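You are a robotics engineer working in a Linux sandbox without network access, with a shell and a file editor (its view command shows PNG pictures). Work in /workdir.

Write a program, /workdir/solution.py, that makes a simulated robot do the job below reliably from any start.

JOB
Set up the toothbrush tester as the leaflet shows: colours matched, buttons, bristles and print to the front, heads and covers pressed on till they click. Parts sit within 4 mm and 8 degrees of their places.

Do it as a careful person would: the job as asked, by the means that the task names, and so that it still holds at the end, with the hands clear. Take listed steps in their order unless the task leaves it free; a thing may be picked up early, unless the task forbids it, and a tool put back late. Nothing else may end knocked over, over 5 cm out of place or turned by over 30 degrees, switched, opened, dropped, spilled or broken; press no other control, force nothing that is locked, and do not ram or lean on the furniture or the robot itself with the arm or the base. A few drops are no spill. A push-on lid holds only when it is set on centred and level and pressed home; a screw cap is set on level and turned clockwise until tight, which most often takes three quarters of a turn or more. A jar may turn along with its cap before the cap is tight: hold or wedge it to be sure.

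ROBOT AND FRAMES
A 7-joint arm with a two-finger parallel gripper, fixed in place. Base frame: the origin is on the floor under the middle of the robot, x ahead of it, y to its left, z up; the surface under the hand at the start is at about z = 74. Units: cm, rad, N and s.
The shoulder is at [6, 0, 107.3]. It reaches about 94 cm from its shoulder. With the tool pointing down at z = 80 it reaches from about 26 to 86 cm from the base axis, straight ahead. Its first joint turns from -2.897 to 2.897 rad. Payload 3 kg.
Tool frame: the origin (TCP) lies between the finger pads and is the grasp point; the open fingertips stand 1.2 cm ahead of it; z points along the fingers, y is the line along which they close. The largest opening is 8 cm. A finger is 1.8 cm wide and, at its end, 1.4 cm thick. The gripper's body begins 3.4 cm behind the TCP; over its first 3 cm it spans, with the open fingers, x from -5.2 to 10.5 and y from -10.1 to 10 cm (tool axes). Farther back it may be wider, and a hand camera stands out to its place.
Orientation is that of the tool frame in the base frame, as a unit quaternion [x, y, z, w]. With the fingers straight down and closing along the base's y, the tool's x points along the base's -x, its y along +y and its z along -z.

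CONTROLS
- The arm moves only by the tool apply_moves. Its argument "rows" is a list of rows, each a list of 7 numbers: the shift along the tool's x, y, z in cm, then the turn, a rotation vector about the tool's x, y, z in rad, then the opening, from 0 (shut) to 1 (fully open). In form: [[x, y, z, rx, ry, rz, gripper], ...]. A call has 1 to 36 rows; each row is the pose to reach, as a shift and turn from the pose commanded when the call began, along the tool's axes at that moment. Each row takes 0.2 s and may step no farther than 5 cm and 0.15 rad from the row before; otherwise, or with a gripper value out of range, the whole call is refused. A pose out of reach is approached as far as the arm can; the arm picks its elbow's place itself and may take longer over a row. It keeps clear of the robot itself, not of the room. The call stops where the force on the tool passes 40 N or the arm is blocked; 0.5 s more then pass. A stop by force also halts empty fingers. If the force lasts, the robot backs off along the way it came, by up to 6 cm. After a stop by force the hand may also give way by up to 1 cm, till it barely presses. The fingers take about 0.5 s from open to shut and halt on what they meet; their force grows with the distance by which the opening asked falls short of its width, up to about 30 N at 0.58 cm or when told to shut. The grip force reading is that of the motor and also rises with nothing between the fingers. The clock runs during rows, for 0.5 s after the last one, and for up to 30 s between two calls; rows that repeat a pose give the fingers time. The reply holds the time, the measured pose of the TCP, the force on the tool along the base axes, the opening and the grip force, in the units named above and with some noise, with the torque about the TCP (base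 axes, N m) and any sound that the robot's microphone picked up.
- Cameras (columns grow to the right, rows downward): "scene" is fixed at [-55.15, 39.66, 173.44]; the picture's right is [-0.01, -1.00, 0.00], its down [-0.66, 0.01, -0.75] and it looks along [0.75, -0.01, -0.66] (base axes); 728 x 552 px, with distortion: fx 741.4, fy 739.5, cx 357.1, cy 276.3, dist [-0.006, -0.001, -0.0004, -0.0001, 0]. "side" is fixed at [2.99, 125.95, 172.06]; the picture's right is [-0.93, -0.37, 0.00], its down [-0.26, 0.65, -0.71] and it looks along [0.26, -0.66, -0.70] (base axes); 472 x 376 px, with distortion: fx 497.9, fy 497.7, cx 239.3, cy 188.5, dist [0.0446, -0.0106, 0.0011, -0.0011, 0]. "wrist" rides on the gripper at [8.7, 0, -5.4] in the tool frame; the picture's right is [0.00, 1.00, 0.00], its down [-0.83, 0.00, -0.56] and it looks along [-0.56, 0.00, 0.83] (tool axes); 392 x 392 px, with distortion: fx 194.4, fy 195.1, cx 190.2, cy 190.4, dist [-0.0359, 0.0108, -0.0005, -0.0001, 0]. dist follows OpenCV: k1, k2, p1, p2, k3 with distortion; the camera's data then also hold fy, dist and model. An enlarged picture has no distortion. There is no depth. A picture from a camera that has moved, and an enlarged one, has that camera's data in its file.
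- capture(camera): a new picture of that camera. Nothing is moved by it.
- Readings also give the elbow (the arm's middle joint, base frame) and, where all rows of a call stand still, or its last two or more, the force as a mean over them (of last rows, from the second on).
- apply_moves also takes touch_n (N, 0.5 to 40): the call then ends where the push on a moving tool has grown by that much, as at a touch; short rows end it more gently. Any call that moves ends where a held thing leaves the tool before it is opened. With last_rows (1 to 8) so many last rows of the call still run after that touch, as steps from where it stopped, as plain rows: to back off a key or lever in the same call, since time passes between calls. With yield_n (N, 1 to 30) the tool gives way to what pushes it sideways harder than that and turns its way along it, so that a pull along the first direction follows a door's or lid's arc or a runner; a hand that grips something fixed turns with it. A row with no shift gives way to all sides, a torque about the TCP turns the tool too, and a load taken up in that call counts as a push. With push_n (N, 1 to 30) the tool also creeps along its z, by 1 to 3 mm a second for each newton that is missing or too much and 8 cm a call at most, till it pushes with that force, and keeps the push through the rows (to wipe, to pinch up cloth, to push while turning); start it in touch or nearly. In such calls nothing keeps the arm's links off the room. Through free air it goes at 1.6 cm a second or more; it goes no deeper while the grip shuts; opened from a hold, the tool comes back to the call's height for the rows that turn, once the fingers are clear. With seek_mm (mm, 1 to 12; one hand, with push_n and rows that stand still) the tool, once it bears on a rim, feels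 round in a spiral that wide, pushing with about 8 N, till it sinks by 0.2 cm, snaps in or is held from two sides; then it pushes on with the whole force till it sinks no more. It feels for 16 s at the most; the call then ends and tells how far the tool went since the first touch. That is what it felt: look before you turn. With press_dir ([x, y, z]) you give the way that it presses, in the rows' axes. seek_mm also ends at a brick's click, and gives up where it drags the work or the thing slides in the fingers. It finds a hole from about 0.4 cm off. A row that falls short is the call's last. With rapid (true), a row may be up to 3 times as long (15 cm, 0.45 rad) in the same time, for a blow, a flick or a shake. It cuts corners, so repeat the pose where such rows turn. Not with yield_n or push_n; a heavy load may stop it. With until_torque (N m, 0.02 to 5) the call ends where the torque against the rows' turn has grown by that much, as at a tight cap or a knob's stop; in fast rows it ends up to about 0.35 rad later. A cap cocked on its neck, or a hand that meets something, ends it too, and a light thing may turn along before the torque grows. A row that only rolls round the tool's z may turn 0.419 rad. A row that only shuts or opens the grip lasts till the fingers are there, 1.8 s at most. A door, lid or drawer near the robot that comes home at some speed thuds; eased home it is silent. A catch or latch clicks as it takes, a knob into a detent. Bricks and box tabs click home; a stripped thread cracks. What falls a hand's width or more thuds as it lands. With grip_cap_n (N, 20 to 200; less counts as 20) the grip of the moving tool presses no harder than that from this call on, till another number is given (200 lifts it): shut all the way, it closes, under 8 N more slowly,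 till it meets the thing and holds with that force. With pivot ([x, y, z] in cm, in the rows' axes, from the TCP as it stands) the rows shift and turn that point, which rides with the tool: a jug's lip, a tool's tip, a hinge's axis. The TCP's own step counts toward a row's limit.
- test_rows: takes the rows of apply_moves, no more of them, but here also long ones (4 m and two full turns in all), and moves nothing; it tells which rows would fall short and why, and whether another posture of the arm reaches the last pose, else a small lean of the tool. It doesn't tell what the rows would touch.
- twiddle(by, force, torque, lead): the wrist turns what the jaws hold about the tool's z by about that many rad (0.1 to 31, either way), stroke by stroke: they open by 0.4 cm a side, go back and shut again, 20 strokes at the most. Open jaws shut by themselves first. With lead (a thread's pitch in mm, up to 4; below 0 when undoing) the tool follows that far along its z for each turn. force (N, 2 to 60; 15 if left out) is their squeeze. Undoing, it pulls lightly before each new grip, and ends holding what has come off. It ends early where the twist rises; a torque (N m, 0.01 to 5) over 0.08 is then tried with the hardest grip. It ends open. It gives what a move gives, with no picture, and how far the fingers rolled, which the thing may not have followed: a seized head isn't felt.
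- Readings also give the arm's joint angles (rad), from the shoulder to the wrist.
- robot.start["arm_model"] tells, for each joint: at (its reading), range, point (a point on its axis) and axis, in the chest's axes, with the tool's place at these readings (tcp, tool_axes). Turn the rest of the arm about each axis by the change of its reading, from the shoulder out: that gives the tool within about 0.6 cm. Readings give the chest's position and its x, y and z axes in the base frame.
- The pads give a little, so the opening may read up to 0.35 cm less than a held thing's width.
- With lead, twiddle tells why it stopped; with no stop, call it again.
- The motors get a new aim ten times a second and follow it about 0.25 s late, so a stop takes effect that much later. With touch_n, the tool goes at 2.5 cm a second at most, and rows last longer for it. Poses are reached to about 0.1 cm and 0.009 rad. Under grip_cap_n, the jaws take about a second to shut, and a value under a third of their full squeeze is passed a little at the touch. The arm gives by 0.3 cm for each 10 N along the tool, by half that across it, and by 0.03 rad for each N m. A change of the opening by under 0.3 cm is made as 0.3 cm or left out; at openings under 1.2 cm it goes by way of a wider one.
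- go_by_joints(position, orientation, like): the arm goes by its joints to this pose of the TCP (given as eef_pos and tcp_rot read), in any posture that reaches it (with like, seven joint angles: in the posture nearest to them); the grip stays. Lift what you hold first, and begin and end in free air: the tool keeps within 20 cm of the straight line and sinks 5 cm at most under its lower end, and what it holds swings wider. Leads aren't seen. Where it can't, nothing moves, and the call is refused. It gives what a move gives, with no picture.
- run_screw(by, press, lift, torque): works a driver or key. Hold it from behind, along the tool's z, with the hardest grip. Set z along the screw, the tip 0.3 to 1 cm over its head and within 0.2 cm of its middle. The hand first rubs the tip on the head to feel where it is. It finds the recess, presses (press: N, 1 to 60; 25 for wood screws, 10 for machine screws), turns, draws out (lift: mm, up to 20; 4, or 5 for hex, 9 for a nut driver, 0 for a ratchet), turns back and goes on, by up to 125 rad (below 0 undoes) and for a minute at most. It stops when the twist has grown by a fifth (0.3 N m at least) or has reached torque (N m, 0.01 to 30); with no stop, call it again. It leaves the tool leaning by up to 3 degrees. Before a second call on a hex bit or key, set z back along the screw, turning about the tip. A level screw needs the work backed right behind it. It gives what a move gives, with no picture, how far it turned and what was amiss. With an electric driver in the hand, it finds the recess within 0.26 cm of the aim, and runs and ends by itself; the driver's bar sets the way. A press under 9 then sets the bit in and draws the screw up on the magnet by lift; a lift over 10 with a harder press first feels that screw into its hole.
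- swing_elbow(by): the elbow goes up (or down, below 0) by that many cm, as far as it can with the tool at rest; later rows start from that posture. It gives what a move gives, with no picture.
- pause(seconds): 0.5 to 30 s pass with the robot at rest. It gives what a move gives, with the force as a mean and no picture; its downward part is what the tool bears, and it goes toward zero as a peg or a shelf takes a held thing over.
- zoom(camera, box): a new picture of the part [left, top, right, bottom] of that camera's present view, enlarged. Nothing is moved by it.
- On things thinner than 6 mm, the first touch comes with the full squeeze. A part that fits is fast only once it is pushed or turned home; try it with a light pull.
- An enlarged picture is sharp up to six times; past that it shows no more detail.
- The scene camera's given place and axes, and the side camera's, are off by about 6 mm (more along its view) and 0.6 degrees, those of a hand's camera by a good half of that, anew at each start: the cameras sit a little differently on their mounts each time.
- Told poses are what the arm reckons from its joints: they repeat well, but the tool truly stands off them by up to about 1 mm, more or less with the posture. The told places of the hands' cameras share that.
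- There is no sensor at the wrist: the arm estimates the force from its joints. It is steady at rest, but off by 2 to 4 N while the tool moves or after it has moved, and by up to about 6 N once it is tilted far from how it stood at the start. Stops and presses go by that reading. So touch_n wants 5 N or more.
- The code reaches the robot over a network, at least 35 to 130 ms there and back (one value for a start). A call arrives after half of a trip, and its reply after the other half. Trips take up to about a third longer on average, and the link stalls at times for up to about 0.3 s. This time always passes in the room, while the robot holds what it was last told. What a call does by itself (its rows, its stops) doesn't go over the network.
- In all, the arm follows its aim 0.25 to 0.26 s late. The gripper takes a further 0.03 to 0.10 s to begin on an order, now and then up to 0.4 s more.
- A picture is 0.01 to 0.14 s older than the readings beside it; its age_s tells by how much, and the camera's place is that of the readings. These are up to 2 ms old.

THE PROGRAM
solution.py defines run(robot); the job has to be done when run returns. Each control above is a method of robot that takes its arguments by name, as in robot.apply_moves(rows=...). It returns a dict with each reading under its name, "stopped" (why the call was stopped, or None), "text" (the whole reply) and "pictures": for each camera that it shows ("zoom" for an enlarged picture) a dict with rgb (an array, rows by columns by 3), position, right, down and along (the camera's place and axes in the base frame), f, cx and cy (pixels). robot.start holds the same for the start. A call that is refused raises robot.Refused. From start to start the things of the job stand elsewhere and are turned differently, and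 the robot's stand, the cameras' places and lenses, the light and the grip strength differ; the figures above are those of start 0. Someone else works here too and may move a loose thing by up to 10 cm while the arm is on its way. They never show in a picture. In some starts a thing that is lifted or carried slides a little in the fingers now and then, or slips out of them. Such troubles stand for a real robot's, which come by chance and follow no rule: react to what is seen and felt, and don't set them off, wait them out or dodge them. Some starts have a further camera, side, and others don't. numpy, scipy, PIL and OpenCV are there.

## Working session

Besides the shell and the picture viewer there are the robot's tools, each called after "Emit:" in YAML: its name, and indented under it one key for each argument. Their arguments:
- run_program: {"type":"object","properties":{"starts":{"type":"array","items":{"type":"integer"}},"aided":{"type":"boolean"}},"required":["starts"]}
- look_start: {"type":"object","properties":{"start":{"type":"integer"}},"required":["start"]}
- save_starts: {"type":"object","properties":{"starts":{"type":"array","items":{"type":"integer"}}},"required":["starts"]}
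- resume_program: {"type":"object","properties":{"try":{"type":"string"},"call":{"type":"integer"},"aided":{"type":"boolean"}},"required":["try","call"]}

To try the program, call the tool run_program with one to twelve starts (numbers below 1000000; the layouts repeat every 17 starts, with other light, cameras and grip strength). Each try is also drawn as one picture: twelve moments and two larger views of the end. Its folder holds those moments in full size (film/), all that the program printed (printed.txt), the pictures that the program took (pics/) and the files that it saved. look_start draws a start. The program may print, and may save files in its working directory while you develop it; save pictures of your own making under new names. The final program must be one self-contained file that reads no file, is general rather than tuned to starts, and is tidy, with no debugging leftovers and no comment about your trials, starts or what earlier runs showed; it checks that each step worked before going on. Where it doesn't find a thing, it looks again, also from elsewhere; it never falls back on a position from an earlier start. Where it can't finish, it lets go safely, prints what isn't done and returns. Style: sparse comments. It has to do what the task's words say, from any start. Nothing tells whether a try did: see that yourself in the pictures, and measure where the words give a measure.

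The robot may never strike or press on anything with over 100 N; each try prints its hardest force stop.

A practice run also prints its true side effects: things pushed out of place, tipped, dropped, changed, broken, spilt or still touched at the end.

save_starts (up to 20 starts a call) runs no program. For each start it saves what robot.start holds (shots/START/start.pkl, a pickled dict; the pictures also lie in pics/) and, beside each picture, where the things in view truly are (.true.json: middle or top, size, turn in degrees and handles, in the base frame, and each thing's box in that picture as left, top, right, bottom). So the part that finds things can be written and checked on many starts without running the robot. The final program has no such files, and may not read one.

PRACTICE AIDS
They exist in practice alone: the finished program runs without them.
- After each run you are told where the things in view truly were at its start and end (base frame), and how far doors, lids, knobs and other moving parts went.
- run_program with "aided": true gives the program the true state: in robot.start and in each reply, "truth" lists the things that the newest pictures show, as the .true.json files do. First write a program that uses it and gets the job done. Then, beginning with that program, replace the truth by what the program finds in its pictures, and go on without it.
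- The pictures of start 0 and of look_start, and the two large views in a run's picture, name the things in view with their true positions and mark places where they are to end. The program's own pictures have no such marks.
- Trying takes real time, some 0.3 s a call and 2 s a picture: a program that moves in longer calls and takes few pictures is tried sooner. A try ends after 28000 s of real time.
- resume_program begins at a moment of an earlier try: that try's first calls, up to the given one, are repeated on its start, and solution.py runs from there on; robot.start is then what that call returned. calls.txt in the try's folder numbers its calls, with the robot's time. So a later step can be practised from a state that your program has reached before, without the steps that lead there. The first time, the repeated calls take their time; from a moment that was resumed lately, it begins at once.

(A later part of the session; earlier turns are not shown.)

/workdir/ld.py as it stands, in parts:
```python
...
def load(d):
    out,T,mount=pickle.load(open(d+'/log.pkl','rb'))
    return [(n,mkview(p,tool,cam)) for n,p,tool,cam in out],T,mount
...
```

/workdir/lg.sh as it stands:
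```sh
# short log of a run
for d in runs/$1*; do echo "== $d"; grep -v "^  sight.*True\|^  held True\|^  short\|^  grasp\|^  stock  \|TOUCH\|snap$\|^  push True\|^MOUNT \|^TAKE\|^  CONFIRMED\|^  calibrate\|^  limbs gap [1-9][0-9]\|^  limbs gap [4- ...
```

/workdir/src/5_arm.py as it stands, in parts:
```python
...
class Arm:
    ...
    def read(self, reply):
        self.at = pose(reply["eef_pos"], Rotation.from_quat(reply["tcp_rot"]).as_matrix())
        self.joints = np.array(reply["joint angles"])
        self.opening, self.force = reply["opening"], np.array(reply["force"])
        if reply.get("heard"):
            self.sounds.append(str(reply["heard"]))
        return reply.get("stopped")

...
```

```bash
cd /workdir && sh lg.sh 037_start349 230 70; python - <<'E'
import pickle, numpy as np
np.set_printoptions(precision=2,suppress=True,linewidth=200)
q=pickle.load(open('runs/037_start349/q.pkl','rb'))
last=None
for n,j,p,r in q:
    j=np.array(j)
    if abs(j[4])>1.3 and (last is None or abs(last[4])<=1.3):
        k=[x[0] for x in q].index(n)
        for m in q[max(0,k-6):k+12]: print(m[0],np.array(m[1]),np.array(m[2]),np.array(m[3]))
        print('--')
    last=j
E
```

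```text
== runs/037_start349
PLAN [(6, 18), (7, 18), (8, 0), (10, 13)]
  stock pink cover err [0.45 0.58 0.05] yaw -25.1 tilt 0.0/0 share 1.00 v5
  sight cradle False err [7.49 4.33 0.  ] yaw 0.7 tilt 0.0/0 share 0.10 v19
the cradle is not where it seemed to be
SURVEY call 76
  stock pink cover err [0.42 0.54 0.05] yaw -5.3 tilt 0.0/0 share 1.00 v27
   [104] {} uv [-3.3 -8.8 10.9] F [-1.3, 0.6, -0.8] op 0.0 in row 11: the held thing left the tool 
the cradle slipped out
SURVEY call 104
  stock pink cover err [0.46 0.48 0.05] yaw -5.7 tilt 0.0/0 share 1.00 v34
FORCED DROP teal head h 18 at uv [ -7.8 -10.2  19.7]
   [264] {} uv [ -7.7 -10.1  26.4] F [0.0, 0.6, -0.1] op 0.0  thud
the teal head slipped out
SURVEY call 265
  stock pink cover err [0.51 0.52 0.05] yaw -5.7 tilt 0.0/0 share 1.00 v83
FORCED DROP pink head h 18 at uv [-0.1 -9.  19.9]
   [338] {} uv [ -0.  -10.2  26.4] F [-0.6, -0.4, -0.3] op 0.0  thud, thud
the pink head slipped out
SURVEY call 339
  stock pink cover err [0.45 0.55 0.05] yaw -5.3 tilt 0.0/0 share 1.00 v99
  examined err [-0.03 -0.02 -0.02] yaw 8.9 tilt 90.9/91 up [ 1.    0.   -0.02] uv [12.8 -9.8  0.7] share 0.92 v102
SET_DOWN pink head call 375 t 629.8
   [376] {} uv [ 20.5 -10.3   7.7] F [-0.4, -0.2, 0.4] op 0.0 in row 6: the held thing left the tool 
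the pink head slipped out
SURVEY call 376
   !! pink brush head [21.2, -43.4, 74.7] -5.0 -> [22.3, -43.5, 74.8] -2.0 tilt 90 uv [15.  -5.   0.8]
  stock pink cover err [0.41 0.48 0.05] yaw -7.8 tilt 0.0/0 share 1.00 v109
  examined err [-0.03  0.05 -0.04] yaw -0.0 tilt 90.2/90 up [-0.85 -0.53 -0.  ] uv [14.9 -5.   0.8] share 0.95 v112
FREE pink head call 404 t 683.2
DRAG pink head call 404 t 683.2
   !! pink brush head [22.3, -43.5, 74.7] -2.0 -> [21.4, -43.0, 74.7] -116.0 tilt 91 uv [15.3 -6.   0.7]
  examined err [-0.03  0.   -0.02] yaw 35.8 tilt 91.0/91 up [-1.   -0.01 -0.02] uv [15.3 -6.   0.7] share 0.97 v115
FREE pink head call 418 t 721.0
DRAG pink head call 418 t 721.0
   !! pink brush head [21.4, -43.0, 74.7] 157.0 -> [22.6, -40.5, 74.7] -178.0 tilt 90 uv [12.6 -6.9  0.7]
  examined err [-0.08  0.   -0.02] yaw 17.5 tilt 91.0/91 up [-1.   -0.01 -0.02] uv [12.5 -7.   0.7] share 0.87 v118
FREE pink head call 434 t 757.8
DRAG pink head call 434 t 757.8
   !! pink brush head [22.7, -40.3, 74.7] -96.0 -> [22.5, -37.7, 76.9] -104.0 tilt 141 uv [10.7 -9.   2.9]
   !! pink brush head [22.5, -37.7, 76.9] -104.0 -> [22.2, -37.6, 74.7] -157.0 tilt 91 uv [10.9 -9.2  0.7]
  examined err [-0.02  0.02 -0.02] yaw 12.3 tilt 91.4/91 up [-1.   -0.01 -0.02] uv [11.  -9.2  0.7] share 0.91 v121
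SET_DOWN pink head call 460 t 821.5
  examined err [ 0.02 -0.03 -0.03] yaw 22.3 tilt 91.1/91 up [-1.   -0.01 -0.02] uv [ 39.1 -12.    0.7] share 0.95 v127
SET_DOWN pink head call 486 t 879.7
   [487] {} uv [ 40.1 -13.1  10.9] F [-1.2, -0.6, 0.2] op 0.0 in row 5: the held thing left the tool thud
the pink head slipped out
SURVEY call 487
  stock pink head err [ 0.52 -0.03  0.1 ] yaw 91.0 tilt 90.0/91; pink cover err [0.39 0.49 0.05] yaw -7.9 tilt 0.0/0 share 1.00 v134
  examined err [-0.07  0.05 -0.02] yaw -33.0 tilt 91.1/91 up [ 1.   -0.01 -0.02] uv [ 32.5 -17.    0.7] share 0.96 v137
SET_DOWN pink head call 526 t 956.7
   [527] {} uv [ 37.7 -14.1  11. ] F [-0.7, 0.1, -1.7] op 0.0 in row 25: the held thing left the tool 
the pink head slipped out
SURVEY call 527
  stock pink head err [ 0.02 -0.73  0.1 ] yaw 178.0 tilt 90.0/94; pink cover err [0.43 0.45 0.05] yaw -8.1 tilt 0.0/0 share 1.00 v144
  examined err [-0.01  0.01 -0.06] yaw -0.3 tilt 94.3/94 up [-0.   -1.   -0.08] uv [ 30.9 -16.3   0.8] share 0.97 v147
FREE pink head call 558 t 1017.1
DRAG pink head call 558 t 1017.1
   !! pink brush head [3.2, -46.7, 74.7] -13.0 -> [5.5, -47.0, 74.7] -93.0 tilt 91 uv [ 29.3 -14.4   0.7]
  examined err [-0.07  0.   -0.02] yaw 29.0 tilt 91.1/91 up [-1.   -0.01 -0.02] uv [ 29.2 -14.5   0.7] share 0.99 v150
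SET_DOWN pink head call 581 t 1078.3
   [582] {} uv [ 38.5 -12.8  10.9] F [-1.0, 2.3, -3.7] op 0.0 in row 25: the held thing left the tool 
the pink head slipped out
SURVEY call 582
   !! pink brush head [4.3, -42.5, 75.0] 159.0 -> [2.4, -41.6, 74.7] -18.0 tilt 90 uv [ 27.7 -20.4   0.7]
  stock pink cover err [0.38 0.48 0.05] yaw -7.4 tilt 0.0/0 share 1.00 v157
  examined err [-0.05  0.01  0.04] yaw -0.3 tilt 90.1/90 up [-0.97 -0.26 -0.  ] uv [ 27.7 -20.4   0.7] share 0.98 v160
   [621] {} uv [ 26.5 -21.3   2.3] F [0.8, -0.3, 7.1] op 0.9 in row 1: the force on the tool passed its limit at 79 N (the readings are from after the stop) 
the pink head slipped out
SURVEY call 622
  examined err [-0.09  0.04  0.04] yaw -0.2 tilt 90.0/90 up [-0.97 -0.25  0.  ] uv [ 27.8 -20.1   0.8] share 0.97 v169
608 [-1.67 -0.46 -0.02  2.49  0.06  1.07 -0.9 ] [  2.09 -41.05 109.75] [ 0.39  0.92 -0.02  0.04]
609 [-1.62 -0.04 -0.05  2.72  0.14  0.41 -0.98] [  2.08 -41.01  88.23] [ 0.39  0.92 -0.02  0.04]
611 [-1.64 -0.05  0.    2.74 -0.12  0.38  0.68] [  3.32 -40.95  88.3 ] [ 0.89  0.45 -0.04  0.02]
613 [-1.72  0.2   0.1   2.3  -0.07  0.96 -0.07] [  2.99 -45.82  88.31] [ 0.68  0.72  0.11 -0.12]
614 [-1.72  0.22  0.09  2.3  -0.07  0.94 -0.07] [  2.98 -45.82  87.64] [ 0.68  0.72  0.11 -0.12]
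616 [-1.82 -0.04  0.04  2.84 -0.7   0.05  0.81] [  2.72 -40.18  87.59] [ 0.8   0.58 -0.12  0.09]
617 [-1.77  0.23 -0.09  2.61 -1.71 -0.01  1.74] [  2.66 -40.21  81.73] [ 0.8   0.58 -0.12  0.09]
619 [-1.79  0.26 -0.07  2.58 -1.8  -0.01  1.84] [  2.69 -40.19  81.08] [ 0.8   0.58 -0.12  0.09]
620 [-2.25  0.47  0.39  2.49 -2.1   0.19  2.04] [  2.7  -40.18  75.68] [ 0.8   0.58 -0.12  0.09]
621 [-2.25  0.45  0.39  2.5  -2.09  0.17  2.03] [  2.58 -40.15  76.29] [ 0.8   0.58 -0.12  0.09]
622 [-2.25  0.22  0.37  2.64 -1.66  0.07  1.63] [  2.61 -40.14  82.3 ] [ 0.8   0.58 -0.12  0.09]
623 [-2.27  0.09  0.41  2.75 -1.24  0.04  1.24] [  2.62 -40.17  85.22] [ 0.8   0.58 -0.12  0.09]
624 [-1.78 -0.01  0.02  1.9  -0.    1.25 -0.1 ] [ -4.56 -54.93 113.89] [ 0.74  0.68 -0.   -0.  ]
625 [-1.15  0.1   0.98  1.79  0.03  1.46  0.62] [ 59.79  -8.81 113.95] [ 0.38  0.92  0.04 -0.09]
626 [-0.82  0.07  0.64  1.79  0.07  1.46  0.59] [ 59.7   -8.74 113.98] [ 0.38  0.92  0.04 -0.1 ]
627 [-0.56  0.06  0.37  1.79  0.09  1.46  0.57] [ 59.69  -8.76 113.99] [ 0.38  0.92  0.04 -0.09]
628 [-0.31  0.06  0.11  1.79  0.11  1.46  0.56] [ 59.69  -8.75 113.99] [ 0.38  0.92  0.04 -0.09]
629 [-0.3   0.07  0.11  1.88  0.11  1.36  0.55] [ 59.67  -8.74 109.73] [ 0.38  0.92  0.04 -0.1 ]
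--
646 [-1.7  -0.46  0.01  2.48  0.08  1.07 -0.93] [  1.84 -41.09 109.79] [ 0.39  0.92 -0.02  0.04]
647 [-1.61 -0.02 -0.06  2.72  0.16  0.39 -1.01] [  1.78 -41.06  87.64] [ 0.39  0.92 -0.02  0.04]
649 [-1.6  -0.03 -0.04  2.73 -0.12  0.37  0.68] [  3.02 -41.05  87.67] [ 0.89  0.45 -0.04  0.02]
651 [-1.71  0.22  0.08  2.29 -0.07  0.95 -0.07] [  2.73 -45.93  87.67] [ 0.68  0.72  0.11 -0.12]
652 [-1.71  0.23  0.08  2.29 -0.07  0.93 -0.07] [  2.74 -45.91  87.03] [ 0.68  0.72  0.11 -0.12]
654 [-1.74 -0.01 -0.05  2.81 -0.85  0.06  1.  ] [  2.94 -40.39  87.  ] [ 0.82  0.56 -0.12  0.08]
655 [-1.75  0.23 -0.1   2.62 -1.65  0.01  1.75] [  2.93 -40.43  81.69] [ 0.82  0.56 -0.12  0.08]
657 [-1.75  0.25 -0.1   2.6  -1.72  0.01  1.81] [  2.95 -40.42  81.18] [ 0.82  0.56 -0.12  0.08]
658 [-2.24  0.47  0.4   2.5  -2.04  0.21  2.06] [  2.99 -40.51  75.7 ] [ 0.82  0.56 -0.12  0.08]
659 [-2.24  0.47  0.4   2.5  -2.04  0.21  2.07] [  3.   -40.49  75.71] [ 0.82  0.56 -0.12  0.08]
660 [-2.19  0.24  0.34  2.62 -1.67  0.1   1.73] [  3.   -40.49  81.58] [ 0.82  0.56 -0.12  0.08]
664 [-1.92  1.09  0.5   1.05 -0.41  2.04  0.03] [  0.57 -56.93  85.22] [ 0.59  0.66  0.33 -0.32]
665 [-1.61  1.02 -0.03  1.08 -0.08  1.97 -0.18] [  0.53 -57.02  85.25] [ 0.59  0.67  0.32 -0.32]
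667 [-1.61  1.1  -0.04  1.04 -0.07  1.94 -0.17] [  0.48 -56.92  81.23] [ 0.59  0.66  0.32 -0.32]
668 [-1.6   1.14 -0.04  1.02 -0.07  1.92 -0.17] [  0.55 -57.01  79.21] [ 0.6   0.66  0.32 -0.32]
669 [-1.6   1.14 -0.04  1.02 -0.07  1.92 -0.17] [  0.55 -57.01  79.21] [ 0.6   0.66  0.32 -0.32]
670 [-1.6   1.14 -0.04  1.02 -0.07  1.92 -0.17] [  0.55 -57.01  79.21] [ 0.6   0.66  0.32 -0.32]
671 [-1.6   1.03 -0.05  1.07 -0.07  1.98 -0.18] [  0.54 -56.98  85.18] [ 0.6   0.66  0.32 -0.32]
--
948 [-0.93 -0.7  -0.01  2.66  0.06  1.13 -0.86] [ 27.25 -27.03 109.75] [ 0.05  1.   -0.    0.04]
949 [-0.8  -0.1  -0.1   2.93  0.19  0.27 -0.98] [ 27.19 -27.09  85.36] [ 0.05  1.   -0.    0.04]
951 [-1.09 -0.11  0.17  2.94 -0.1   0.24  0.67] [ 26.8  -27.48  85.4 ] [ 0.68  0.73 -0.03  0.03]
952 [-1.01 -0.1   0.08  2.94 -0.14  0.24  0.69] [ 26.8  -27.49  85.4 ] [ 0.68  0.73 -0.03  0.03]
954 [-0.71 -0.31 -0.17  2.49 -0.08  1.28 -0.04] [ 28.41 -28.63 102.27] [ 0.38  0.91  0.06 -0.15]
955 [-0.87 -0.31 -0.02  2.49 -0.04  1.28 -0.09] [ 28.35 -28.69 102.29] [ 0.38  0.91  0.06 -0.15]
957 [-2.19 -0.55  1.61  2.87  1.64  0.49 -1.37] [ 26.38 -27.25  84.53] [ 0.35  0.93 -0.05  0.12]
958 [-2.2  -0.52  1.6   2.87  1.63  0.47 -1.38] [ 26.39 -27.24  84.54] [ 0.35  0.93 -0.05  0.12]
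959 [-1.73 -0.01  1.07  2.89  1.36 -0.01 -1.3 ] [ 26.38 -27.28  84.52] [ 0.35  0.93 -0.05  0.12]
960 [-1.73 -0.01  1.07  2.89  1.36 -0.01 -1.31] [ 26.38 -27.28  84.51] [ 0.35  0.93 -0.05  0.12]
961 [-1.3  -0.01  0.64  2.89  1.34 -0.02 -1.29] [ 26.4  -27.27  84.53] [ 0.35  0.93 -0.05  0.12]
962 [-1.07  0.17  0.37  2.69  2.07 -0.07 -2.08] [ 26.34 -27.23  81.64] [ 0.35  0.93 -0.05  0.12]
964 [-0.94  0.2   0.23  2.65  2.19 -0.06 -2.2 ] [ 26.54 -27.26  81.09] [ 0.35  0.93 -0.05  0.12]
965 [-0.65  0.39 -0.12  2.57  2.5   0.09 -2.53] [ 26.34 -27.26  75.57] [ 0.35  0.93 -0.05  0.12]
966 [-0.65  0.39 -0.12  2.57  2.5   0.09 -2.53] [ 26.33 -27.26  75.57] [ 0.35  0.93 -0.05  0.12]
967 [-0.72  0.29 -0.04  2.6   2.4   0.03 -2.43] [ 26.33 -27.26  78.16] [ 0.35  0.93 -0.05  0.12]
969 [-1.55  0.58  0.82  2.31  2.3  -0.57 -2.43] [ 28.48 -29.45  80.54] [ 0.38  0.92 -0.   -0.  ]
970 [-1.54  0.58  0.82  2.31  2.3  -0.57 -2.4 ] [ 28.96 -28.96  80.53] [ 0.38  0.92 -0.   -0.  ]
--
```

```bash
cd /workdir && sh lg.sh 037_start349 260 200 | tail -62 | cut -c1-260 | head -40; python - <<'E'
import pickle, numpy as np, glob
np.set_printoptions(precision=2,suppress=True,linewidth=200)
s=pickle.load(open('shots/0/start.pkl','rb')); print(np.array(s['arm_model']['range']))
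q=pickle.load(open('runs/037_start349/q.pkl','rb'))
for m in q:
    if 968<m[0]<1000: print(m[0],np.array(m[1]),np.array(m[2]),np.array(m[3]))
for f in sorted(glob.glob('runs/0[23]*/q.pkl')):
    q=pickle.load(open(f,'rb')); J=np.array([m[1] for m in q])
    if len(J) and (J[:,5].min()<0.2 or abs(J[:,4]).max()>1.5): print(f, 'q5 min',J[:,5].min(),'q4',abs(J[:,4]).max(),'q3',J[:,3].max(), 'FORCED' in open(f.replace('q.pkl','out.txt')).read())
E
```

```text
  !! fell short 993 [  7.19 -14.55  -1.24] [-0.14 -0.14 -0.87] q [-1.81  0.35  0.74  2.27  2.87 -0.56 -3.66] model [-1.52  0.12  0.    2.46  0.37  0.72 -2.34]  [0.0, 1.0, 0.0], [0.0, 0.0, 1.0]] hardest press of base, trunk or arm so far: 36 N stops so far: 3, 
the arm was stopped on its way
SURVEY call 993
  !! fell short 994 [-0.28 -0.08 -2.41] [-0.01  0.   -0.01] q [-1.84  0.34  0.77  2.27  2.87 -0.57 -3.65] model [-1.12 -0.21  0.    2.83  0.2   0.47 -0.94]  [0.0, 1.0, 0.0], [0.0, 0.0, 1.0]] hardest press of base, trunk or arm so far: 36 N stops so far: 3, the
  !! fell short 995 [-11.01 -13.71 -34.46] [0.05 0.1  0.75] q [-1.85  0.32  0.79  2.28  2.88 -0.57 -3.66] model [-1.21 -0.11  0.    1.76 -0.    1.49 -0.1 ]  [0.0, 1.0, 0.0], [0.0, 0.0, 1.0]] hardest press of base, trunk or arm so far: 36 N stops so far: 3, the
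the arm was stopped on its way
SET_DOWN pink cover call 996 t 1891.8
  !! fell short 997 [  7.21 -14.15  -1.18] [-0.15 -0.13 -0.84] q [-1.93  0.35  0.87  2.28  2.83 -0.57 -3.66] model [-1.52  0.1   0.    2.46  0.36  0.73 -2.33]  [0.0, 1.0, 0.0], [0.0, 0.0, 1.0]] hardest press of base, trunk or arm so far: 36 N stops so far: 3, 
the arm was stopped on its way
SURVEY call 997
  !! fell short 998 [-0.37 -0.09 -2.43] [-0.01  0.01 -0.01] q [-1.96  0.32  0.89  2.29  2.84 -0.57 -3.66] model [-1.13 -0.25  0.    2.84  0.21  0.48 -0.98]  [0.0, 1.0, 0.0], [0.0, 0.0, 1.0]] hardest press of base, trunk or arm so far: 36 N stops so far: 3, the
  !! fell short 999 [-11.04 -14.38 -33.47] [0.05 0.12 0.78] q [-1.97  0.32  0.91  2.29  2.85 -0.57 -3.66] model [-1.22 -0.1   0.    1.76 -0.    1.49 -0.1 ]  [0.0, 1.0, 0.0], [0.0, 0.0, 1.0]] hardest press of base, trunk or arm so far: 36 N stops so far: 3, the
the arm was stopped on its way
SET_DOWN pink cover call 1000 t 1895.5
  !! fell short 1001 [  7.19 -13.97  -1.03] [-0.17 -0.12 -0.82] q [-2.04  0.33  0.97  2.3   2.81 -0.57 -3.66] model [-1.52  0.08  0.    2.46  0.36  0.75 -2.32]  [0.0, 1.0, 0.0], [0.0, 0.0, 1.0]] hardest press of base, trunk or arm so far: 36 N stops so far: 3,
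the arm was stopped on its way
SURVEY call 1001
  !! fell short 1002 [-0.37 -0.04 -2.44] [-0.01  0.   -0.  ] q [-2.07  0.32  1.    2.31  2.81 -0.57 -3.66] model [-1.14 -0.28  0.    2.85  0.22  0.49 -1.01]  [0.0, 1.0, 0.0], [0.0, 0.0, 1.0]] hardest press of base, trunk or arm so far: 36 N stops so far: 3, th
  !! fell short 1003 [-11.16 -15.27 -32.19] [0.04 0.15 0.81] q [-2.1   0.31  1.03  2.31  2.81 -0.57 -3.66] model [-1.23 -0.1   0.    1.76 -0.    1.49 -0.1 ]  [0.0, 1.0, 0.0], [0.0, 0.0, 1.0]] hardest press of base, trunk or arm so far: 36 N stops so far: 3, th
the arm was stopped on its way
SET_DOWN pink cover call 1004 t 1898.9
  !! fell short 1005 [  7.21 -13.67  -0.92] [-0.19 -0.12 -0.8 ] q [-2.12  0.33  1.06  2.31  2.79 -0.57 -3.66] model [-1.52  0.06  0.    2.46  0.35  0.77 -2.31]  [0.0, 1.0, 0.0], [0.0, 0.0, 1.0]] hardest press of base, trunk or arm so far: 36 N stops so far: 3,
the arm was stopped on its way
SURVEY call 1005
  !! fell short 1006 [-0.42 -0.19 -2.41] [-0.01  0.01  0.  ] q [-2.19  0.32  1.12  2.32  2.79 -0.57 -3.66] model [-1.15 -0.31  0.    2.85  0.21  0.49 -1.03] .0, 1.0, 0.0], [0.0001, 0.0, 1.0]] hardest press of base, trunk or arm so far: 36 N stops so far: 3, th
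  !! fell short 1007 [-11.31 -15.84 -31.12] [0.04 0.17 0.83] q [-2.2   0.3   1.14  2.33  2.8  -0.57 -3.66] model [-1.24 -0.1   0.    1.75 -0.    1.49 -0.1 ]  [0.0, 1.0, 0.0], [0.0, 0.0, 1.0]] hardest press of base, trunk or arm so far: 36 N stops so far: 3, th
the arm was stopped on its way
SET_DOWN pink cover call 1007 t 1902.7
  !! fell short 1008 [  7.19 -13.37  -0.79] [-0.21 -0.11 -0.78] q [-2.24  0.33  1.17  2.33  2.77 -0.57 -3.66] model [-1.52  0.05  0.    2.46  0.34  0.79 -2.31]  0.0001], [-0.0001, -0.0001, 1.0]] hardest press of base, trunk or arm so far: 36 N stops so far: 3,
the arm was stopped on its way
SURVEY call 1008
  !! fell short 1009 [-0.45 -0.27 -2.51] [-0.01  0.    0.  ] q [-2.28  0.31  1.22  2.34  2.77 -0.57 -3.66] model [-1.15 -0.34  0.    2.87  0.22  0.49 -1.07]  [0.0, 1.0, 0.0], [0.0, 0.0, 1.0]] hardest press of base, trunk or arm so far: 36 N stops so far: 3, th
  !! fell short 1010 [-11.19 -16.78 -30.02] [0.03 0.18 0.85] q [-2.31  0.29  1.24  2.35  2.78 -0.57 -3.66] model [-1.25 -0.1   0.    1.75 -0.    1.49 -0.1 ]  [0.0, 1.0, 0.0], [0.0, 0.0, 1.0]] hardest press of base, trunk or arm so far: 36 N stops so far: 3, th
the arm was stopped on its way
SET_DOWN pink cover call 1010 t 1905.8
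  !! fell short 1011 [  7.16 -13.4   -0.79] [-0.22 -0.1  -0.77] q [-2.33  0.32  1.26  2.34  2.76 -0.57 -3.66] model [-1.53  0.03  0.    2.45  0.33  0.81 -2.3 ] .0, 1.0, 0.0], [0.0002, 0.0, 1.0]] hardest press of base, trunk or arm so far: 36 N stops so far: 3,
the arm was stopped on its way
SURVEY call 1011
  !! fell short 1012 [-0.47 -0.23 -2.38] [-0.01  0.    0.  ] q [-2.38  0.31  1.32  2.35  2.76 -0.57 -3.66] model [-1.16 -0.37  0.    2.88  0.23  0.5  -1.08]  [0.0, 1.0, 0.0], [0.0, 0.0, 1.0]] hardest press of base, trunk or arm so far: 36 N stops so far: 3, th
  !! fell short 1013 [-11.53 -17.35 -27.87] [0.02 0.22 0.86] q [-2.48  0.29  1.42  2.36  2.77 -0.56 -3.66] model [-1.25 -0.1   0.    1.75 -0.    1.49 -0.1 ]  [0.0, 1.0, 0.0], [0.0, 0.0, 1.0]] hardest press of base, trunk or arm so far: 36 N stops so far: 3, th
[[-2.86  2.86]
 [-1.73  1.73]
 [-2.86  2.86]
 [ 0.1   3.04]
 [-2.86  2.86]
 [-0.58  3.12]
 [-3.65  2.08]]
969 [-1.55  0.58  0.82  2.31  2.3  -0.57 -2.43] [ 28.48 -29.45  80.54] [ 0.38  0.92 -0.   -0.  ]
970 [-1.54  0.58  0.82  2.31  2.3  -0.57 -2.4 ] [ 28.96 -28.96  80.53] [ 0.38  0.92 -0.   -0.  ]
971 [-1.28  0.36  0.46  2.26  2.85 -0.57 -2.96] [ 28.9  -28.89  85.81] [ 0.38  0.93 -0.    0.  ]
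972 [-1.3   0.33  0.47  2.27  2.87 -0.57 -2.98] [ 28.81 -28.83  86.43] [ 0.38  0.93 -0.    0.01]
973 [-1.29  0.32  0.47  2.28  2.87 -0.57 -2.97] [ 28.79 -28.69  86.68] [ 0.38  0.92 -0.01  0.01]
975 [-1.29  0.32  0.47  2.28  2.87 -0.56 -2.97] [ 28.81 -28.69  86.6 ] [ 0.38  0.92 -0.01  0.01]
976 [-1.31  0.45  0.52  2.26  2.67 -0.51 -2.77] [ 29.2  -29.45  82.21] [ 0.38  0.93 -0.01  0.01]
977 [-1.38  0.4   0.59  2.26  2.72 -0.57 -2.83] [ 29.17 -29.38  85.16] [ 0.38  0.92 -0.01  0.01]
978 [-1.3   0.34  0.48  2.26  2.85 -0.57 -2.96] [ 29.08 -29.34  86.43] [ 0.38  0.92 -0.01  0.01]
980 [-1.31  0.34  0.48  2.27  2.86 -0.57 -2.97] [ 28.9  -29.1   86.32] [ 0.38  0.93 -0.    0.01]
981 [-1.3   0.45  0.51  2.26  2.69 -0.51 -2.81] [ 28.92 -29.33  82.31] [ 0.38  0.92 -0.    0.01]
982 [-1.36  0.39  0.56  2.26  2.76 -0.57 -2.87] [ 28.88 -29.22  85.2 ] [ 0.38  0.92 -0.    0.  ]
983 [-1.29  0.34  0.46  2.26  2.86 -0.57 -2.98] [ 28.86 -29.18  86.17] [ 0.38  0.92 -0.    0.01]
985 [-1.61  0.39  0.6   2.24  2.87 -0.57 -3.48] [ 24.54 -32.85  85.93] [0.24 0.97 0.01 0.03]
986 [-1.62  0.37  0.61  2.25  2.88 -0.57 -3.49] [ 24.5  -32.73  86.43] [0.23 0.97 0.01 0.04]
987 [-1.63  0.35  0.62  2.26  2.88 -0.57 -3.49] [ 24.42 -32.69  86.86] [0.23 0.97 0.01 0.04]
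989 [-1.7   0.37  0.66  2.25  2.87 -0.57 -3.58] [ 23.55 -33.39  86.86] [0.2  0.98 0.01 0.04]
990 [-1.74  0.35  0.7   2.26  2.87 -0.57 -3.58] [ 23.53 -33.32  87.47] [0.2  0.98 0.   0.05]
991 [-1.75  0.34  0.71  2.26  2.88 -0.58 -3.58] [ 23.56 -33.3   87.79] [0.2  0.98 0.   0.05]
993 [-1.81  0.35  0.74  2.27  2.87 -0.56 -3.66] [ 22.78 -33.85  87.67] [0.18 0.98 0.   0.06]
994 [-1.84  0.34  0.77  2.27  2.87 -0.57 -3.65] [ 22.81 -33.73  88.25] [ 0.18  0.98 -0.    0.06]
995 [-1.85  0.32  0.79  2.28  2.88 -0.57 -3.66] [ 22.82 -33.62  88.66] [ 0.18  0.98 -0.01  0.06]
997 [-1.93  0.35  0.87  2.28  2.83 -0.57 -3.66] [ 22.41 -33.95  88.54] [ 0.16  0.98 -0.    0.06]
998 [-1.96  0.32  0.89  2.29  2.84 -0.57 -3.66] [ 22.39 -33.85  89.08] [ 0.17  0.98 -0.01  0.06]
999 [-1.97  0.32  0.91  2.29  2.85 -0.57 -3.66] [ 22.37 -33.76  89.39] [ 0.17  0.98 -0.01  0.06]
runs/021_start11/q.pkl q5 min 0.319 q4 1.85 q3 2.765 False
runs/021_start13/q.pkl q5 min 0.379 q4 1.607 q3 2.651 False
runs/021_start2/q.pkl q5 min 0.129 q4 0.838 q3 2.918 False
runs/022_start170/q.pkl q5 min 0.319 q4 1.541 q3 2.901 False
runs/022_start175/q.pkl q5 min -0.531 q4 1.609 q3 2.765 False
runs/022_start183/q.pkl q5 min 0.367 q4 1.656 q3 2.651 False
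runs/022_start184/q.pkl q5 min 0.309 q4 1.752 q3 2.827 False
runs/022_start185/q.pkl q5 min 0.286 q4 1.6 q3 2.662 False
runs/023_start201/q.pkl q5 min -0.058 q4 2.065 q3 2.979 True
runs/023_start205/q.pkl q5 min -0.042 q4 1.206 q3 2.667 True
runs/023_start207/q.pkl q5 min 0.037 q4 1.573 q3 2.974 True
runs/023_start213/q.pkl q5 min -0.269 q4 0.881 q3 2.965 True
runs/023_start215/q.pkl q5 min -0.417 q4 2.028 q3 2.772 True
runs/024_start223/q.pkl q5 min 0.136 q4 1.023 q3 2.99 True
runs/024_start228/q.pkl q5 min 0.112 q4 1.567 q3 2.742 True
runs/025_start240/q.pkl q5 min 0.119 q4 0.894 q3 2.93 False
runs/025_start241/q.pkl q5 min 0.199 q4 1.576 q3 2.901 False
runs/025_start243/q.pkl q5 min 0.344 q4 1.6 q3 2.77 False
runs/025_start247/q.pkl q5 min 0.03 q4 1.283 q3 2.939 False
runs/027_start250/q.pkl q5 min 0.262 q4 1.747 q3 2.77 True
runs/027_start252/q.pkl q5 min 0.049 q4 1.012 q3 2.923 True
runs/027_start256/q.pkl q5 min 0.197 q4 1.372 q3 2.777 True
runs/027_start257/q.pkl q5 min 0.129 q4 2.124 q3 3.007 True
runs/029_start250/q.pkl q5 min 0.251 q4 1.712 q3 2.766 True
runs/029_start252/q.pkl q5 min -0.026 q4 1.084 q3 2.932 True
runs/029_start253/q.pkl q5 min 0.291 q4 1.841 q3 2.712 True
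runs/029_start255/q.pkl q5 min 0.26 q4 2.129 q3 2.894 True
runs/030_start301/q.pkl q5 min 0.269 q4 1.723 q3 2.768 False
runs/030_start302/q.pkl q5 min 0.192 q4 1.658 q3 2.653 False
runs/030_start303/q.pkl q5 min 0.171 q4 1.747 q3 2.847 False
runs/030_start308/q.pkl q5 min 0.131 q4 0.888 q3 2.925 False
runs/030_start309/q.pkl q5 min 0.199 q4 1.564 q3 2.89 False
runs/031_start311/q.pkl q5 min 0.337 q4 1.597 q3 2.772 False
runs/031_start315/q.pkl q5 min 0.084 q4 1.267 q3 2.937 False
runs/034_start323/q.pkl q5 min -0.305 q4 1.759 q3 2.934 True
runs/034_start324/q.pkl q5 min -0.209 q4 1.754 q3 2.78 True
runs/034_start325/q.pkl q5 min 0.14 q4 1.244 q3 3.016 False
runs/034_start331/q.pkl q5 min -0.166 q4 1.707 q3 2.896 True
runs/034_start334/q.pkl q5 min 0.26 q4 1.644 q3 2.768 True
runs/034_start335/q.pkl q5 min 0.267 q4 1.789 q3 2.878 True
runs/035_start340/q.pkl q5 min 0.014 q4 2.112 q3 2.92 True
runs/035_start342/q.pkl q5 min 0.129 q4 0.894 q3 2.932 True
runs/035_start343/q.pkl q5 min 0.176 q4 0.983 q3 2.904 True
runs/035_start344/q.pkl q5 min -0.07 q4 1.148 q3 2.81 True
runs/035_start345/q.pkl q5 min 0.208 q4 1.649 q3 2.697 True
runs/036_start340/q.pkl q5 min 0.215 q4 1.663 q3 2.829 True
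runs/036_start341/q.pkl q5 min -0.11 q4 1.091 q3 2.71 True
runs/036_start346/q.pkl q5 min 0.199 q4 1.18 q3 2.784 True
runs/036_start347/q.pkl q5 min -0.08 q4 1.075 q3 2.817 True
runs/036_start348/q.pkl q5 min -0.457 q4 1.347 q3 2.815 True
runs/036_start349/q.pkl q5 min -0.476 q4 1.723 q3 3.032 True
runs/036_start351/q.pkl q5 min -0.127 q4 1.47 q3 3.016 True
runs/037_start340/q.pkl q5 min -0.375 q4 1.606 q3 2.991 True
runs/037_start341/q.pkl q5 min -0.152 q4 1.079 q3 2.724 True
runs/037_start347/q.pkl q5 min -0.36 q4 1.087 q3 2.796 True
runs/037_start349/q.pkl q5 min -0.576 q4 2.878 q3 2.971 True
runs/037_start351/q.pkl q5 min 0.061 q4 1.553 q3 2.782 True
```

```bash
cd /workdir && cat tm.py tp.py
```

```text
# recoverability map: python tm.py kind seed count
from tp import *
kind=sys.argv[1]; rng=np.random.default_rng(int(sys.argv[2])); out=[]
only=[int(x) for x in sys.argv[4:]]
for it in range(int(sys.argv[3])):
    n=int(rng.integers(17)); j=Fake(n); t=j.table; k={'cradle':0,'handle':3,'head':6,'cover':9}[kind]+int(rng.integers(3))
    for p in t.parts[:k]: p.T=j.goal(p); p.done=True
    p=t.parts[k]; S=j.planner.surfaces(p); P=t.plinth.T
    while True:
        c=np.array(p.seat if kind=='cradle' else t.parts[k%3].seat)*(1,0,0)+(0,-9 if kind=='cover' and rng.random()<.6 else -2,0)+np.r_[rng.normal(0,6 if kind!='handle' else 9,2),0]
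        tip={'cover':[1.57*X]*4+[0*X,np.pi*X],'cradle':[0*X,0*X,1.57*X,1.57*Y,2.7*X],'handle':[1.57*X],'head':[1.57*X]}[kind]; tip=tip[rng.integers(len(tip))]
        R=turn(rng.uniform(0,7)*Z)@turn(tip)@turn((rng.uniform(0,7) if kind in ROUND else 0)*Z); T=p.resting(R); T=shifted(T,(apply(P,c)-p.middle(T))*(1,1,0))
        on=(abs(c[:2])<(12.2,5.7)).all()
        if on:
            if rng.random()<.6: continue
            T=shifted(T,3.02*Z)
        q=apply(inverse(P),p.points(T))
        if c[1]>-21 and j.planner.room(p,T,S[S[:,2]>TABLE+(3.05 if on else 0)])>0.02 and (on or min(box_gap(apply(inverse(o.T),apply(T,p.shape.skin)),o.shape.solids[0][0].min(0),o.shape.solids[0][0].max(0)) for o in t.known(p,t.leaflet))>0): break
    if only and it not in only: continue
    p.T=T; p.fallen=True; j.arm.at=pose((55*np.cos(j.arm.bearing(P)),55*np.sin(j.arm.bearing(P)),114),down(j.arm.bearing(P)+np.pi)); j.arm.aim=j.arm.at.copy()
    t0=time.time(); o=io.StringIO()
    with contextlib.redirect_stdout(o):
        while not p.done and p.tries<int(os.environ.get("N",2)):
            if not j.attempt(j.advance,p): j.attempt(j.survey)
    print(it,'OK ' if p.done else 'BAD',n,c[:2].round(1),'ON' if on else '',tip.round(1),f'{np.degrees(np.arctan2(*(inverse(P)@T)[1::-1,2])):.0f}',f'{time.time()-t0:.0f}s',*j.log[:14],'|',o.getvalue().strip().replace('\n','; ')[:70],flush=True)
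# offline planner test with perfect perception
from ld import *
import traceback,ld,sys,time,io,contextlib
L=pickle.load(open('layouts.pkl','rb'))
class Fake(Job):
    def __init__(s,n,verbose=False):
        st=pickle.load(open(f'shots/{n}/start.pkl','rb'))
        class R:
            start=st; Refused=KeyboardInterrupt
        s.arm=a=Arm(R); s.eye=Eye.__new__(Eye); s.eye.arm=a; s.eye.shoot=lambda *x,**k:None; s.eye.wide=lambda *x:None
        s.table=t=Table(); s.planner=Planner(a,t); s.plinth=t.plinth; s.held=s.grip=None; s.attempts=0; s.log=[]; s.first_bearing=a.bearing(a.at)
        pool=list(L[n])
        for th in [t.plinth,t.leaflet,*t.holders.values(),*t.parts]:
            x=[p for p in pool if p[:2]==(th.kind,th.ink)][0]; pool=[p for p in pool if p is not x]; th.T=x[2].copy()
        for k in range(3):
            c,h,e,o=t.parts[k:12:3]; c.base,c.seat=t.plinth,(POCKETS[k],-1.2,2.3); h.base,h.seat=c,(0,0,2.2); e.base,e.seat=h,(0,0,13.); o.base,o.seat=e,(0,-.3,5.1)
        t.parts[-1].base,t.parts[-1].seat=t.plinth,(0,4.6,1.2)
        first=[(x,x.T) for x in t.known()]
        def bare(p):
            q=apply(inverse(t.plinth.T),p); ok=(q[:,1]>-23)&(abs(q[:,0])<68)&(q[:,1]<30)
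            for x in t.known():
                if x is not s.held and x.kind not in SYMMETRY: ok&=~x.hides(np.r_[x.middle()[:2],300],p*(1,1,0)+73.9*Z)
            return ok
        t.bare=bare; t.edge=t.plinth.T@pose(-23.5*Y)
        def follow(poses,**o):
            for T in poses[::2]+poses[-1:]:
                if a.solve(T) is None: s.log.append('UNREACH'+(':'+'<'.join(f.name for f in traceback.extract_stack()[-2:-6:-1])+str(apply(inverse(t.plinth.T),T[:3,3]).round())+str(round(lean_of(T),2)) if os.environ.get('U') else '')); break
            a.at=poses[-1].copy(); a.aim=a.at.copy(); a.opening=max(a.width,s.want); return True
        def byj(T,like): a.at=T.copy(); a.aim=T.copy(); s.log.append('JOINTS'); return True
        a.follow=follow; s.want=0; a.raise_elbow=lambda:True; a.by_joints=byj
    def approach(s,p,d):
        g=Job.approach(s,p,d); s.want=g.width; s.log.append(f'{p.ink[0]}{p.kind[:3]}'+(f'[{g.T[0,3]:.0f},{angle(g.T[:3,2],-Z):.2f}{"" if g.cost<2 else "!"}]' if p.kind=='card' else '')+('n' if g.play<1 else '')+('s' if g.skew else '')+(' t%.2f'%angle(g.T[:3,2],-Z) if angle(g.T[:3,2],-Z)>.3 and p.kind!='card' else '')+(' gap%.1f'%s.planner.elbow_room(g.tool(p.T),s.planner.surfaces(p)) if s.planner.elbow_room(g.tool(p.T),s.planner.surfaces(p))<4 else '')); return g
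    def sight(s,*a,**k): return True
    def sight_held(s): s.check_grip(); return True
    def examine(s,p): s.views_of(p,3,3)
    def clicked(s): return True
    def survey(s): s.log.append('SURVEY'); s.withdraw(); n=len(s.overview()); s.log+=['FEWVIEWS']*(n<5)
    def prepare(s): s.arm.through([shifted(s.arm.at,max(0,TABLE+40-s.arm.at[2,3])*Z)]); n=len(s.overview()); s.log+=['FEWVIEWS']*(n<5)
    def set_down(s,p,T): s.log.append('DOWN%s'%apply(inverse(s.plinth.T),T[:3,3])[:2].round()); Job.set_down(s,p,T); p.T=T; s.last=T
    def let_go(s):
        p=s.held; s.want=0; Job.let_go(s)
        if p.kind in SYMMETRY and p.T[2,3]<TABLE+4 and p.fallen:
            R=p.T[:3,:3]; k=np.argmax(abs(R[2])); d=R[:,k]*np.sign(R[2,k]); w=np.cross(d,Z); T=p.resting(turn(w/max(norm(w),1e-9)*angle(d,Z))@R); p.T=shifted(T,(p.middle()-p.middle(T))*(1,1,0))
    def put(s): pass
    def regrip(s,c,T): Job.regrip(s,c,T); g=inverse(s.grip); s.log.append(f'RE[{g[0,3]:.0f},{angle(g[:3,2],-Z):.2f}]')
    def drag(s,p,*a): s.log.append('DRAG'+p.name); s.want=0; Job.drag(s,p,*a)
    def confirm(s,p,*a):
        p.T=s.goal(p); p.done=True
        if p.kind=='card': s.views_of(p,1,3)
if __name__=='__main__':
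    for n in map(int,sys.argv[1:]) if sys.argv[1:] else range(17):
        t0=time.time(); j=Fake(n); o=io.StringIO()
        with contextlib.redirect_stdout(o): j.work()
        print(n,f'{time.time()-t0:.0f}s',*[x for x in j.log if len(x)!=4 or x.isupper()],'|',o.getvalue().strip().replace('\n','; ')[:200],flush=True)
```

```bash
cd /workdir && sh lg.sh 037_start341 200 90
```

```text
== runs/037_start341
PLAN [(6, 18), (7, 18), (8, 18), (10, 13)]
   [67] {} uv [  5.8 -16.1   5. ] F [-0.7, -0.2, -0.7] op 0.0 in row 5: the held thing left the tool 
the cradle slipped out
SURVEY call 67
FORCED DROP teal head h 18 at uv [ -7.7 -10.2  19.7]
   [216] {} uv [ -7.8 -10.   26.2] F [1.6, -1.0, -0.5] op 0.0  thud
the teal head slipped out
SURVEY call 216
FORCED DROP pink head h 18 at uv [ -0.2 -10.3  19.7]
   [287] {} uv [ -0.1 -10.2  26.4] F [1.5, -1.7, -0.9] op 0.0  thud
the pink head slipped out
SURVEY call 288
  examined err [-0.13  0.06 -0.02] yaw 13.5 tilt 91.0/91 up [-1.   -0.   -0.02] uv [-4.4 -8.1  0.7] share 0.82 v90
FREE pink head call 316 t 522.8
DRAG pink head call 316 t 522.8
   !! pink brush head [31.1, 44.4, 74.7] 24.0 -> [29.4, 45.7, 74.8] 23.0 tilt 90 uv [-6.5 -8.4  0.8]
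  examined err [-0.03  0.06 -0.06] yaw -0.1 tilt 94.2/94 up [-0.01 -1.   -0.07] uv [-6.8 -8.7  0.7] share 0.83 v93
FREE pink head call 331 t 560.6
DRAG pink head call 331 t 560.6
   !! pink brush head [28.9, 45.9, 74.8] 23.0 -> [27.0, 48.0, 74.8] 23.0 tilt 90 uv [-9.8 -8.5  0.8]
  examined err [-0.11  0.01 -0.05] yaw 0.1 tilt 94.3/94 up [-0.01 -1.   -0.08] uv [-9.8 -8.5  0.7] share 0.85 v96
FREE pink head call 347 t 600.2
DRAG pink head call 347 t 600.2
   !! pink brush head [27.0, 48.1, 74.7] 22.0 -> [26.1, 50.8, 74.7] 22.0 tilt 94 uv [-12.4  -7.1   0.7]
  examined err [-0.08  0.01 -0.06] yaw 0.4 tilt 94.1/94 up [-0.   -1.   -0.07] uv [-12.5  -7.2   0.7] share 0.83 v99
FREE pink head call 362 t 645.7
DRAG pink head call 362 t 645.7
   !! pink brush head [25.9, 50.9, 74.7] 22.0 -> [25.0, 53.6, 74.7] 22.0 tilt 94 uv [-15.2  -5.9   0.7]
  examined err [-0.13  0.09 -0.06] yaw -0.2 tilt 94.2/94 up [-0.   -1.   -0.07] uv [-15.2  -6.    0.7] share 0.91 v102
FREE pink head call 378 t 693.4
DRAG pink head call 378 t 693.4
   !! pink brush head [24.9, 53.7, 74.7] 23.0 -> [23.9, 56.4, 74.7] 23.0 tilt 94 uv [-17.9  -4.7   0.7]
  examined err [-0.07  0.05 -0.06] yaw 0.1 tilt 94.3/94 up [-0.   -1.   -0.07] uv [-17.9  -4.8   0.7] share 0.95 v105
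the hand does not get at the pink head
SURVEY call 395
  stock pink head err [ 0.32 -0.5   0.1 ] yaw -173.0 tilt 90.0/94; black cover err [-0.36  0.55  0.05] yaw -13.6 tilt 0.0/0 share 1.00 v110
  examined err [-0.06  0.06 -0.05] yaw 0.1 tilt 94.4/94 up [-0.   -1.   -0.08] uv [-17.9  -4.8   0.7] share 0.95 v113
FREE pink head call 422 t 784.9
DRAG pink head call 422 t 784.9
   !! pink brush head [23.8, 56.4, 74.7] 23.0 -> [24.6, 58.8, 75.5] 20.0 tilt 108 uv [-19.1  -2.5   1.5]
   !! pink brush head [24.6, 58.8, 75.5] 20.0 -> [24.5, 58.6, 74.7] 24.0 tilt 94 uv [-19.   -2.7   0.7]
  examined err [-0.15  0.02 -0.06] yaw -0.2 tilt 94.3/94 up [-0.01 -1.   -0.07] uv [-19.   -2.8   0.7] share 0.93 v116
FREE pink head call 439 t 828.5
DRAG pink head call 439 t 828.5
   !! pink brush head [24.5, 58.6, 74.7] 24.0 -> [24.5, 61.5, 74.7] 24.0 tilt 94 uv [-21.1  -0.7   0.7]
  examined err [-0.09  0.09 -0.06] yaw -0.0 tilt 94.2/94 up [-0.01 -1.   -0.07] uv [-21.   -0.7   0.7] share 0.91 v119
FREE pink head call 458 t 872.0
DRAG pink head call 458 t 872.0
   !! pink brush head [24.5, 61.6, 74.7] 24.0 -> [24.6, 64.5, 74.7] 24.0 tilt 94 uv [-23.1   1.5   0.7]
  examined err [-0.06  0.06 -0.06] yaw -0.1 tilt 94.1/94 up [-0.01 -1.   -0.07] uv [-23.1   1.4   0.7] share 0.87 v122
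FREE pink head call 475 t 916.9
DRAG pink head call 475 t 916.9
   !! pink brush head [24.6, 64.5, 74.7] 24.0 -> [22.7, 66.7, 74.7] 24.0 tilt 94 uv [-26.    1.7   0.7]
  examined err [-0.15 -0.   -0.06] yaw 0.2 tilt 94.0/94 up [-0.02 -1.   -0.07] uv [-26.    1.6   0.7] share 0.84 v125
FREE pink head call 493 t 968.4
DRAG pink head call 493 t 968.4
   !! pink brush head [22.6, 66.7, 74.7] 24.0 -> [21.6, 69.4, 74.7] 24.0 tilt 94 uv [-28.7   2.9   0.7]
  examined err [-0.14  0.01 -0.06] yaw 0.5 tilt 93.9/94 up [-0.01 -1.   -0.07] uv [-28.7   2.9   0.7] share 0.86 v128
the hand does not get at the pink head
SURVEY call 510
  stock pink head err [ 0.13 -1.    0.1 ] yaw 6.0 tilt 90.0/94 share 1.00 v133
  examined err [-0.14 -0.   -0.06] yaw 0.4 tilt 94.0/94 up [-0.01 -1.   -0.07] uv [-28.7   2.8   0.7] share 0.89 v136
FREE pink head call 538 t 1080.9
DRAG pink head call 538 t 1080.9
   !! pink brush head [21.6, 69.5, 74.7] 24.0 -> [18.8, 69.9, 74.7] 71.0 tilt 91 uv [-31.1   1.2   0.7]
  examined err [-0.08  0.08 -0.03] yaw -27.5 tilt 91.2/91 up [ 1.   -0.01 -0.02] uv [-31.2   1.1   0.7] share 0.96 v139
there is no way to bring the pink head to its place
SURVEY call 562
there is no way to bring the pink head to its place
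SURVEY call 582
there is no way to bring the pink head to its place
SURVEY call 603
SET_DOWN pink head call 624 t 1273.6
   [631] {} uv [ 38.  -14.    2.5] F [1.3, -1.4, -1.8] op 0.0 in row 1: the held thing left the tool 
  examined err [ 0.05  0.1  -0.02] yaw -38.6 tilt 91.1/91 up [ 1.   -0.02 -0.02] uv [ 39.  -12.6   0.7] share 0.98 v167
SET_DOWN pink head call 650 t 1336.0
   [654] {'touch_n': 9} uv [ 39.8 -11.6   6.7] F [0.1, -3.5, 0.0] op 0.0 in row 10: the held thing left the tool 
the pink head slipped out
SURVEY call 655
  examined err [-0.    0.07  0.08] yaw 0.0 tilt 87.5/88 up [0.01 1.   0.04] uv [ 34.6 -14.1   0.7] share 0.96 v178
SET_DOWN pink head call 693 t 1424.6
  examined err [-0.03  0.06  0.08] yaw -0.0 tilt 87.7/88 up [0.   1.   0.04] uv [39.  -9.   0.7] share 0.98 v184
SET_DOWN pink head call 720 t 1475.4
FORCED DROP black head h 18 at uv [  7.8 -10.2  19.7]
   [740] {} uv [  7.8 -10.1  26.3] F [0.1, -1.2, -1.6] op 0.0  thud
the black head slipped out
SURVEY call 740
  stock pink head err [ 1.31 -0.98 -1.96] yaw -15.0 tilt 74.5/0 share 1.00 v194
  UNSEATED black head err [-0.05  0.03  0.08] yaw -0.3 tilt 0.5/0 share 0.96 v206
STRAIGHTEN black head call 802 t 1629.4
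```

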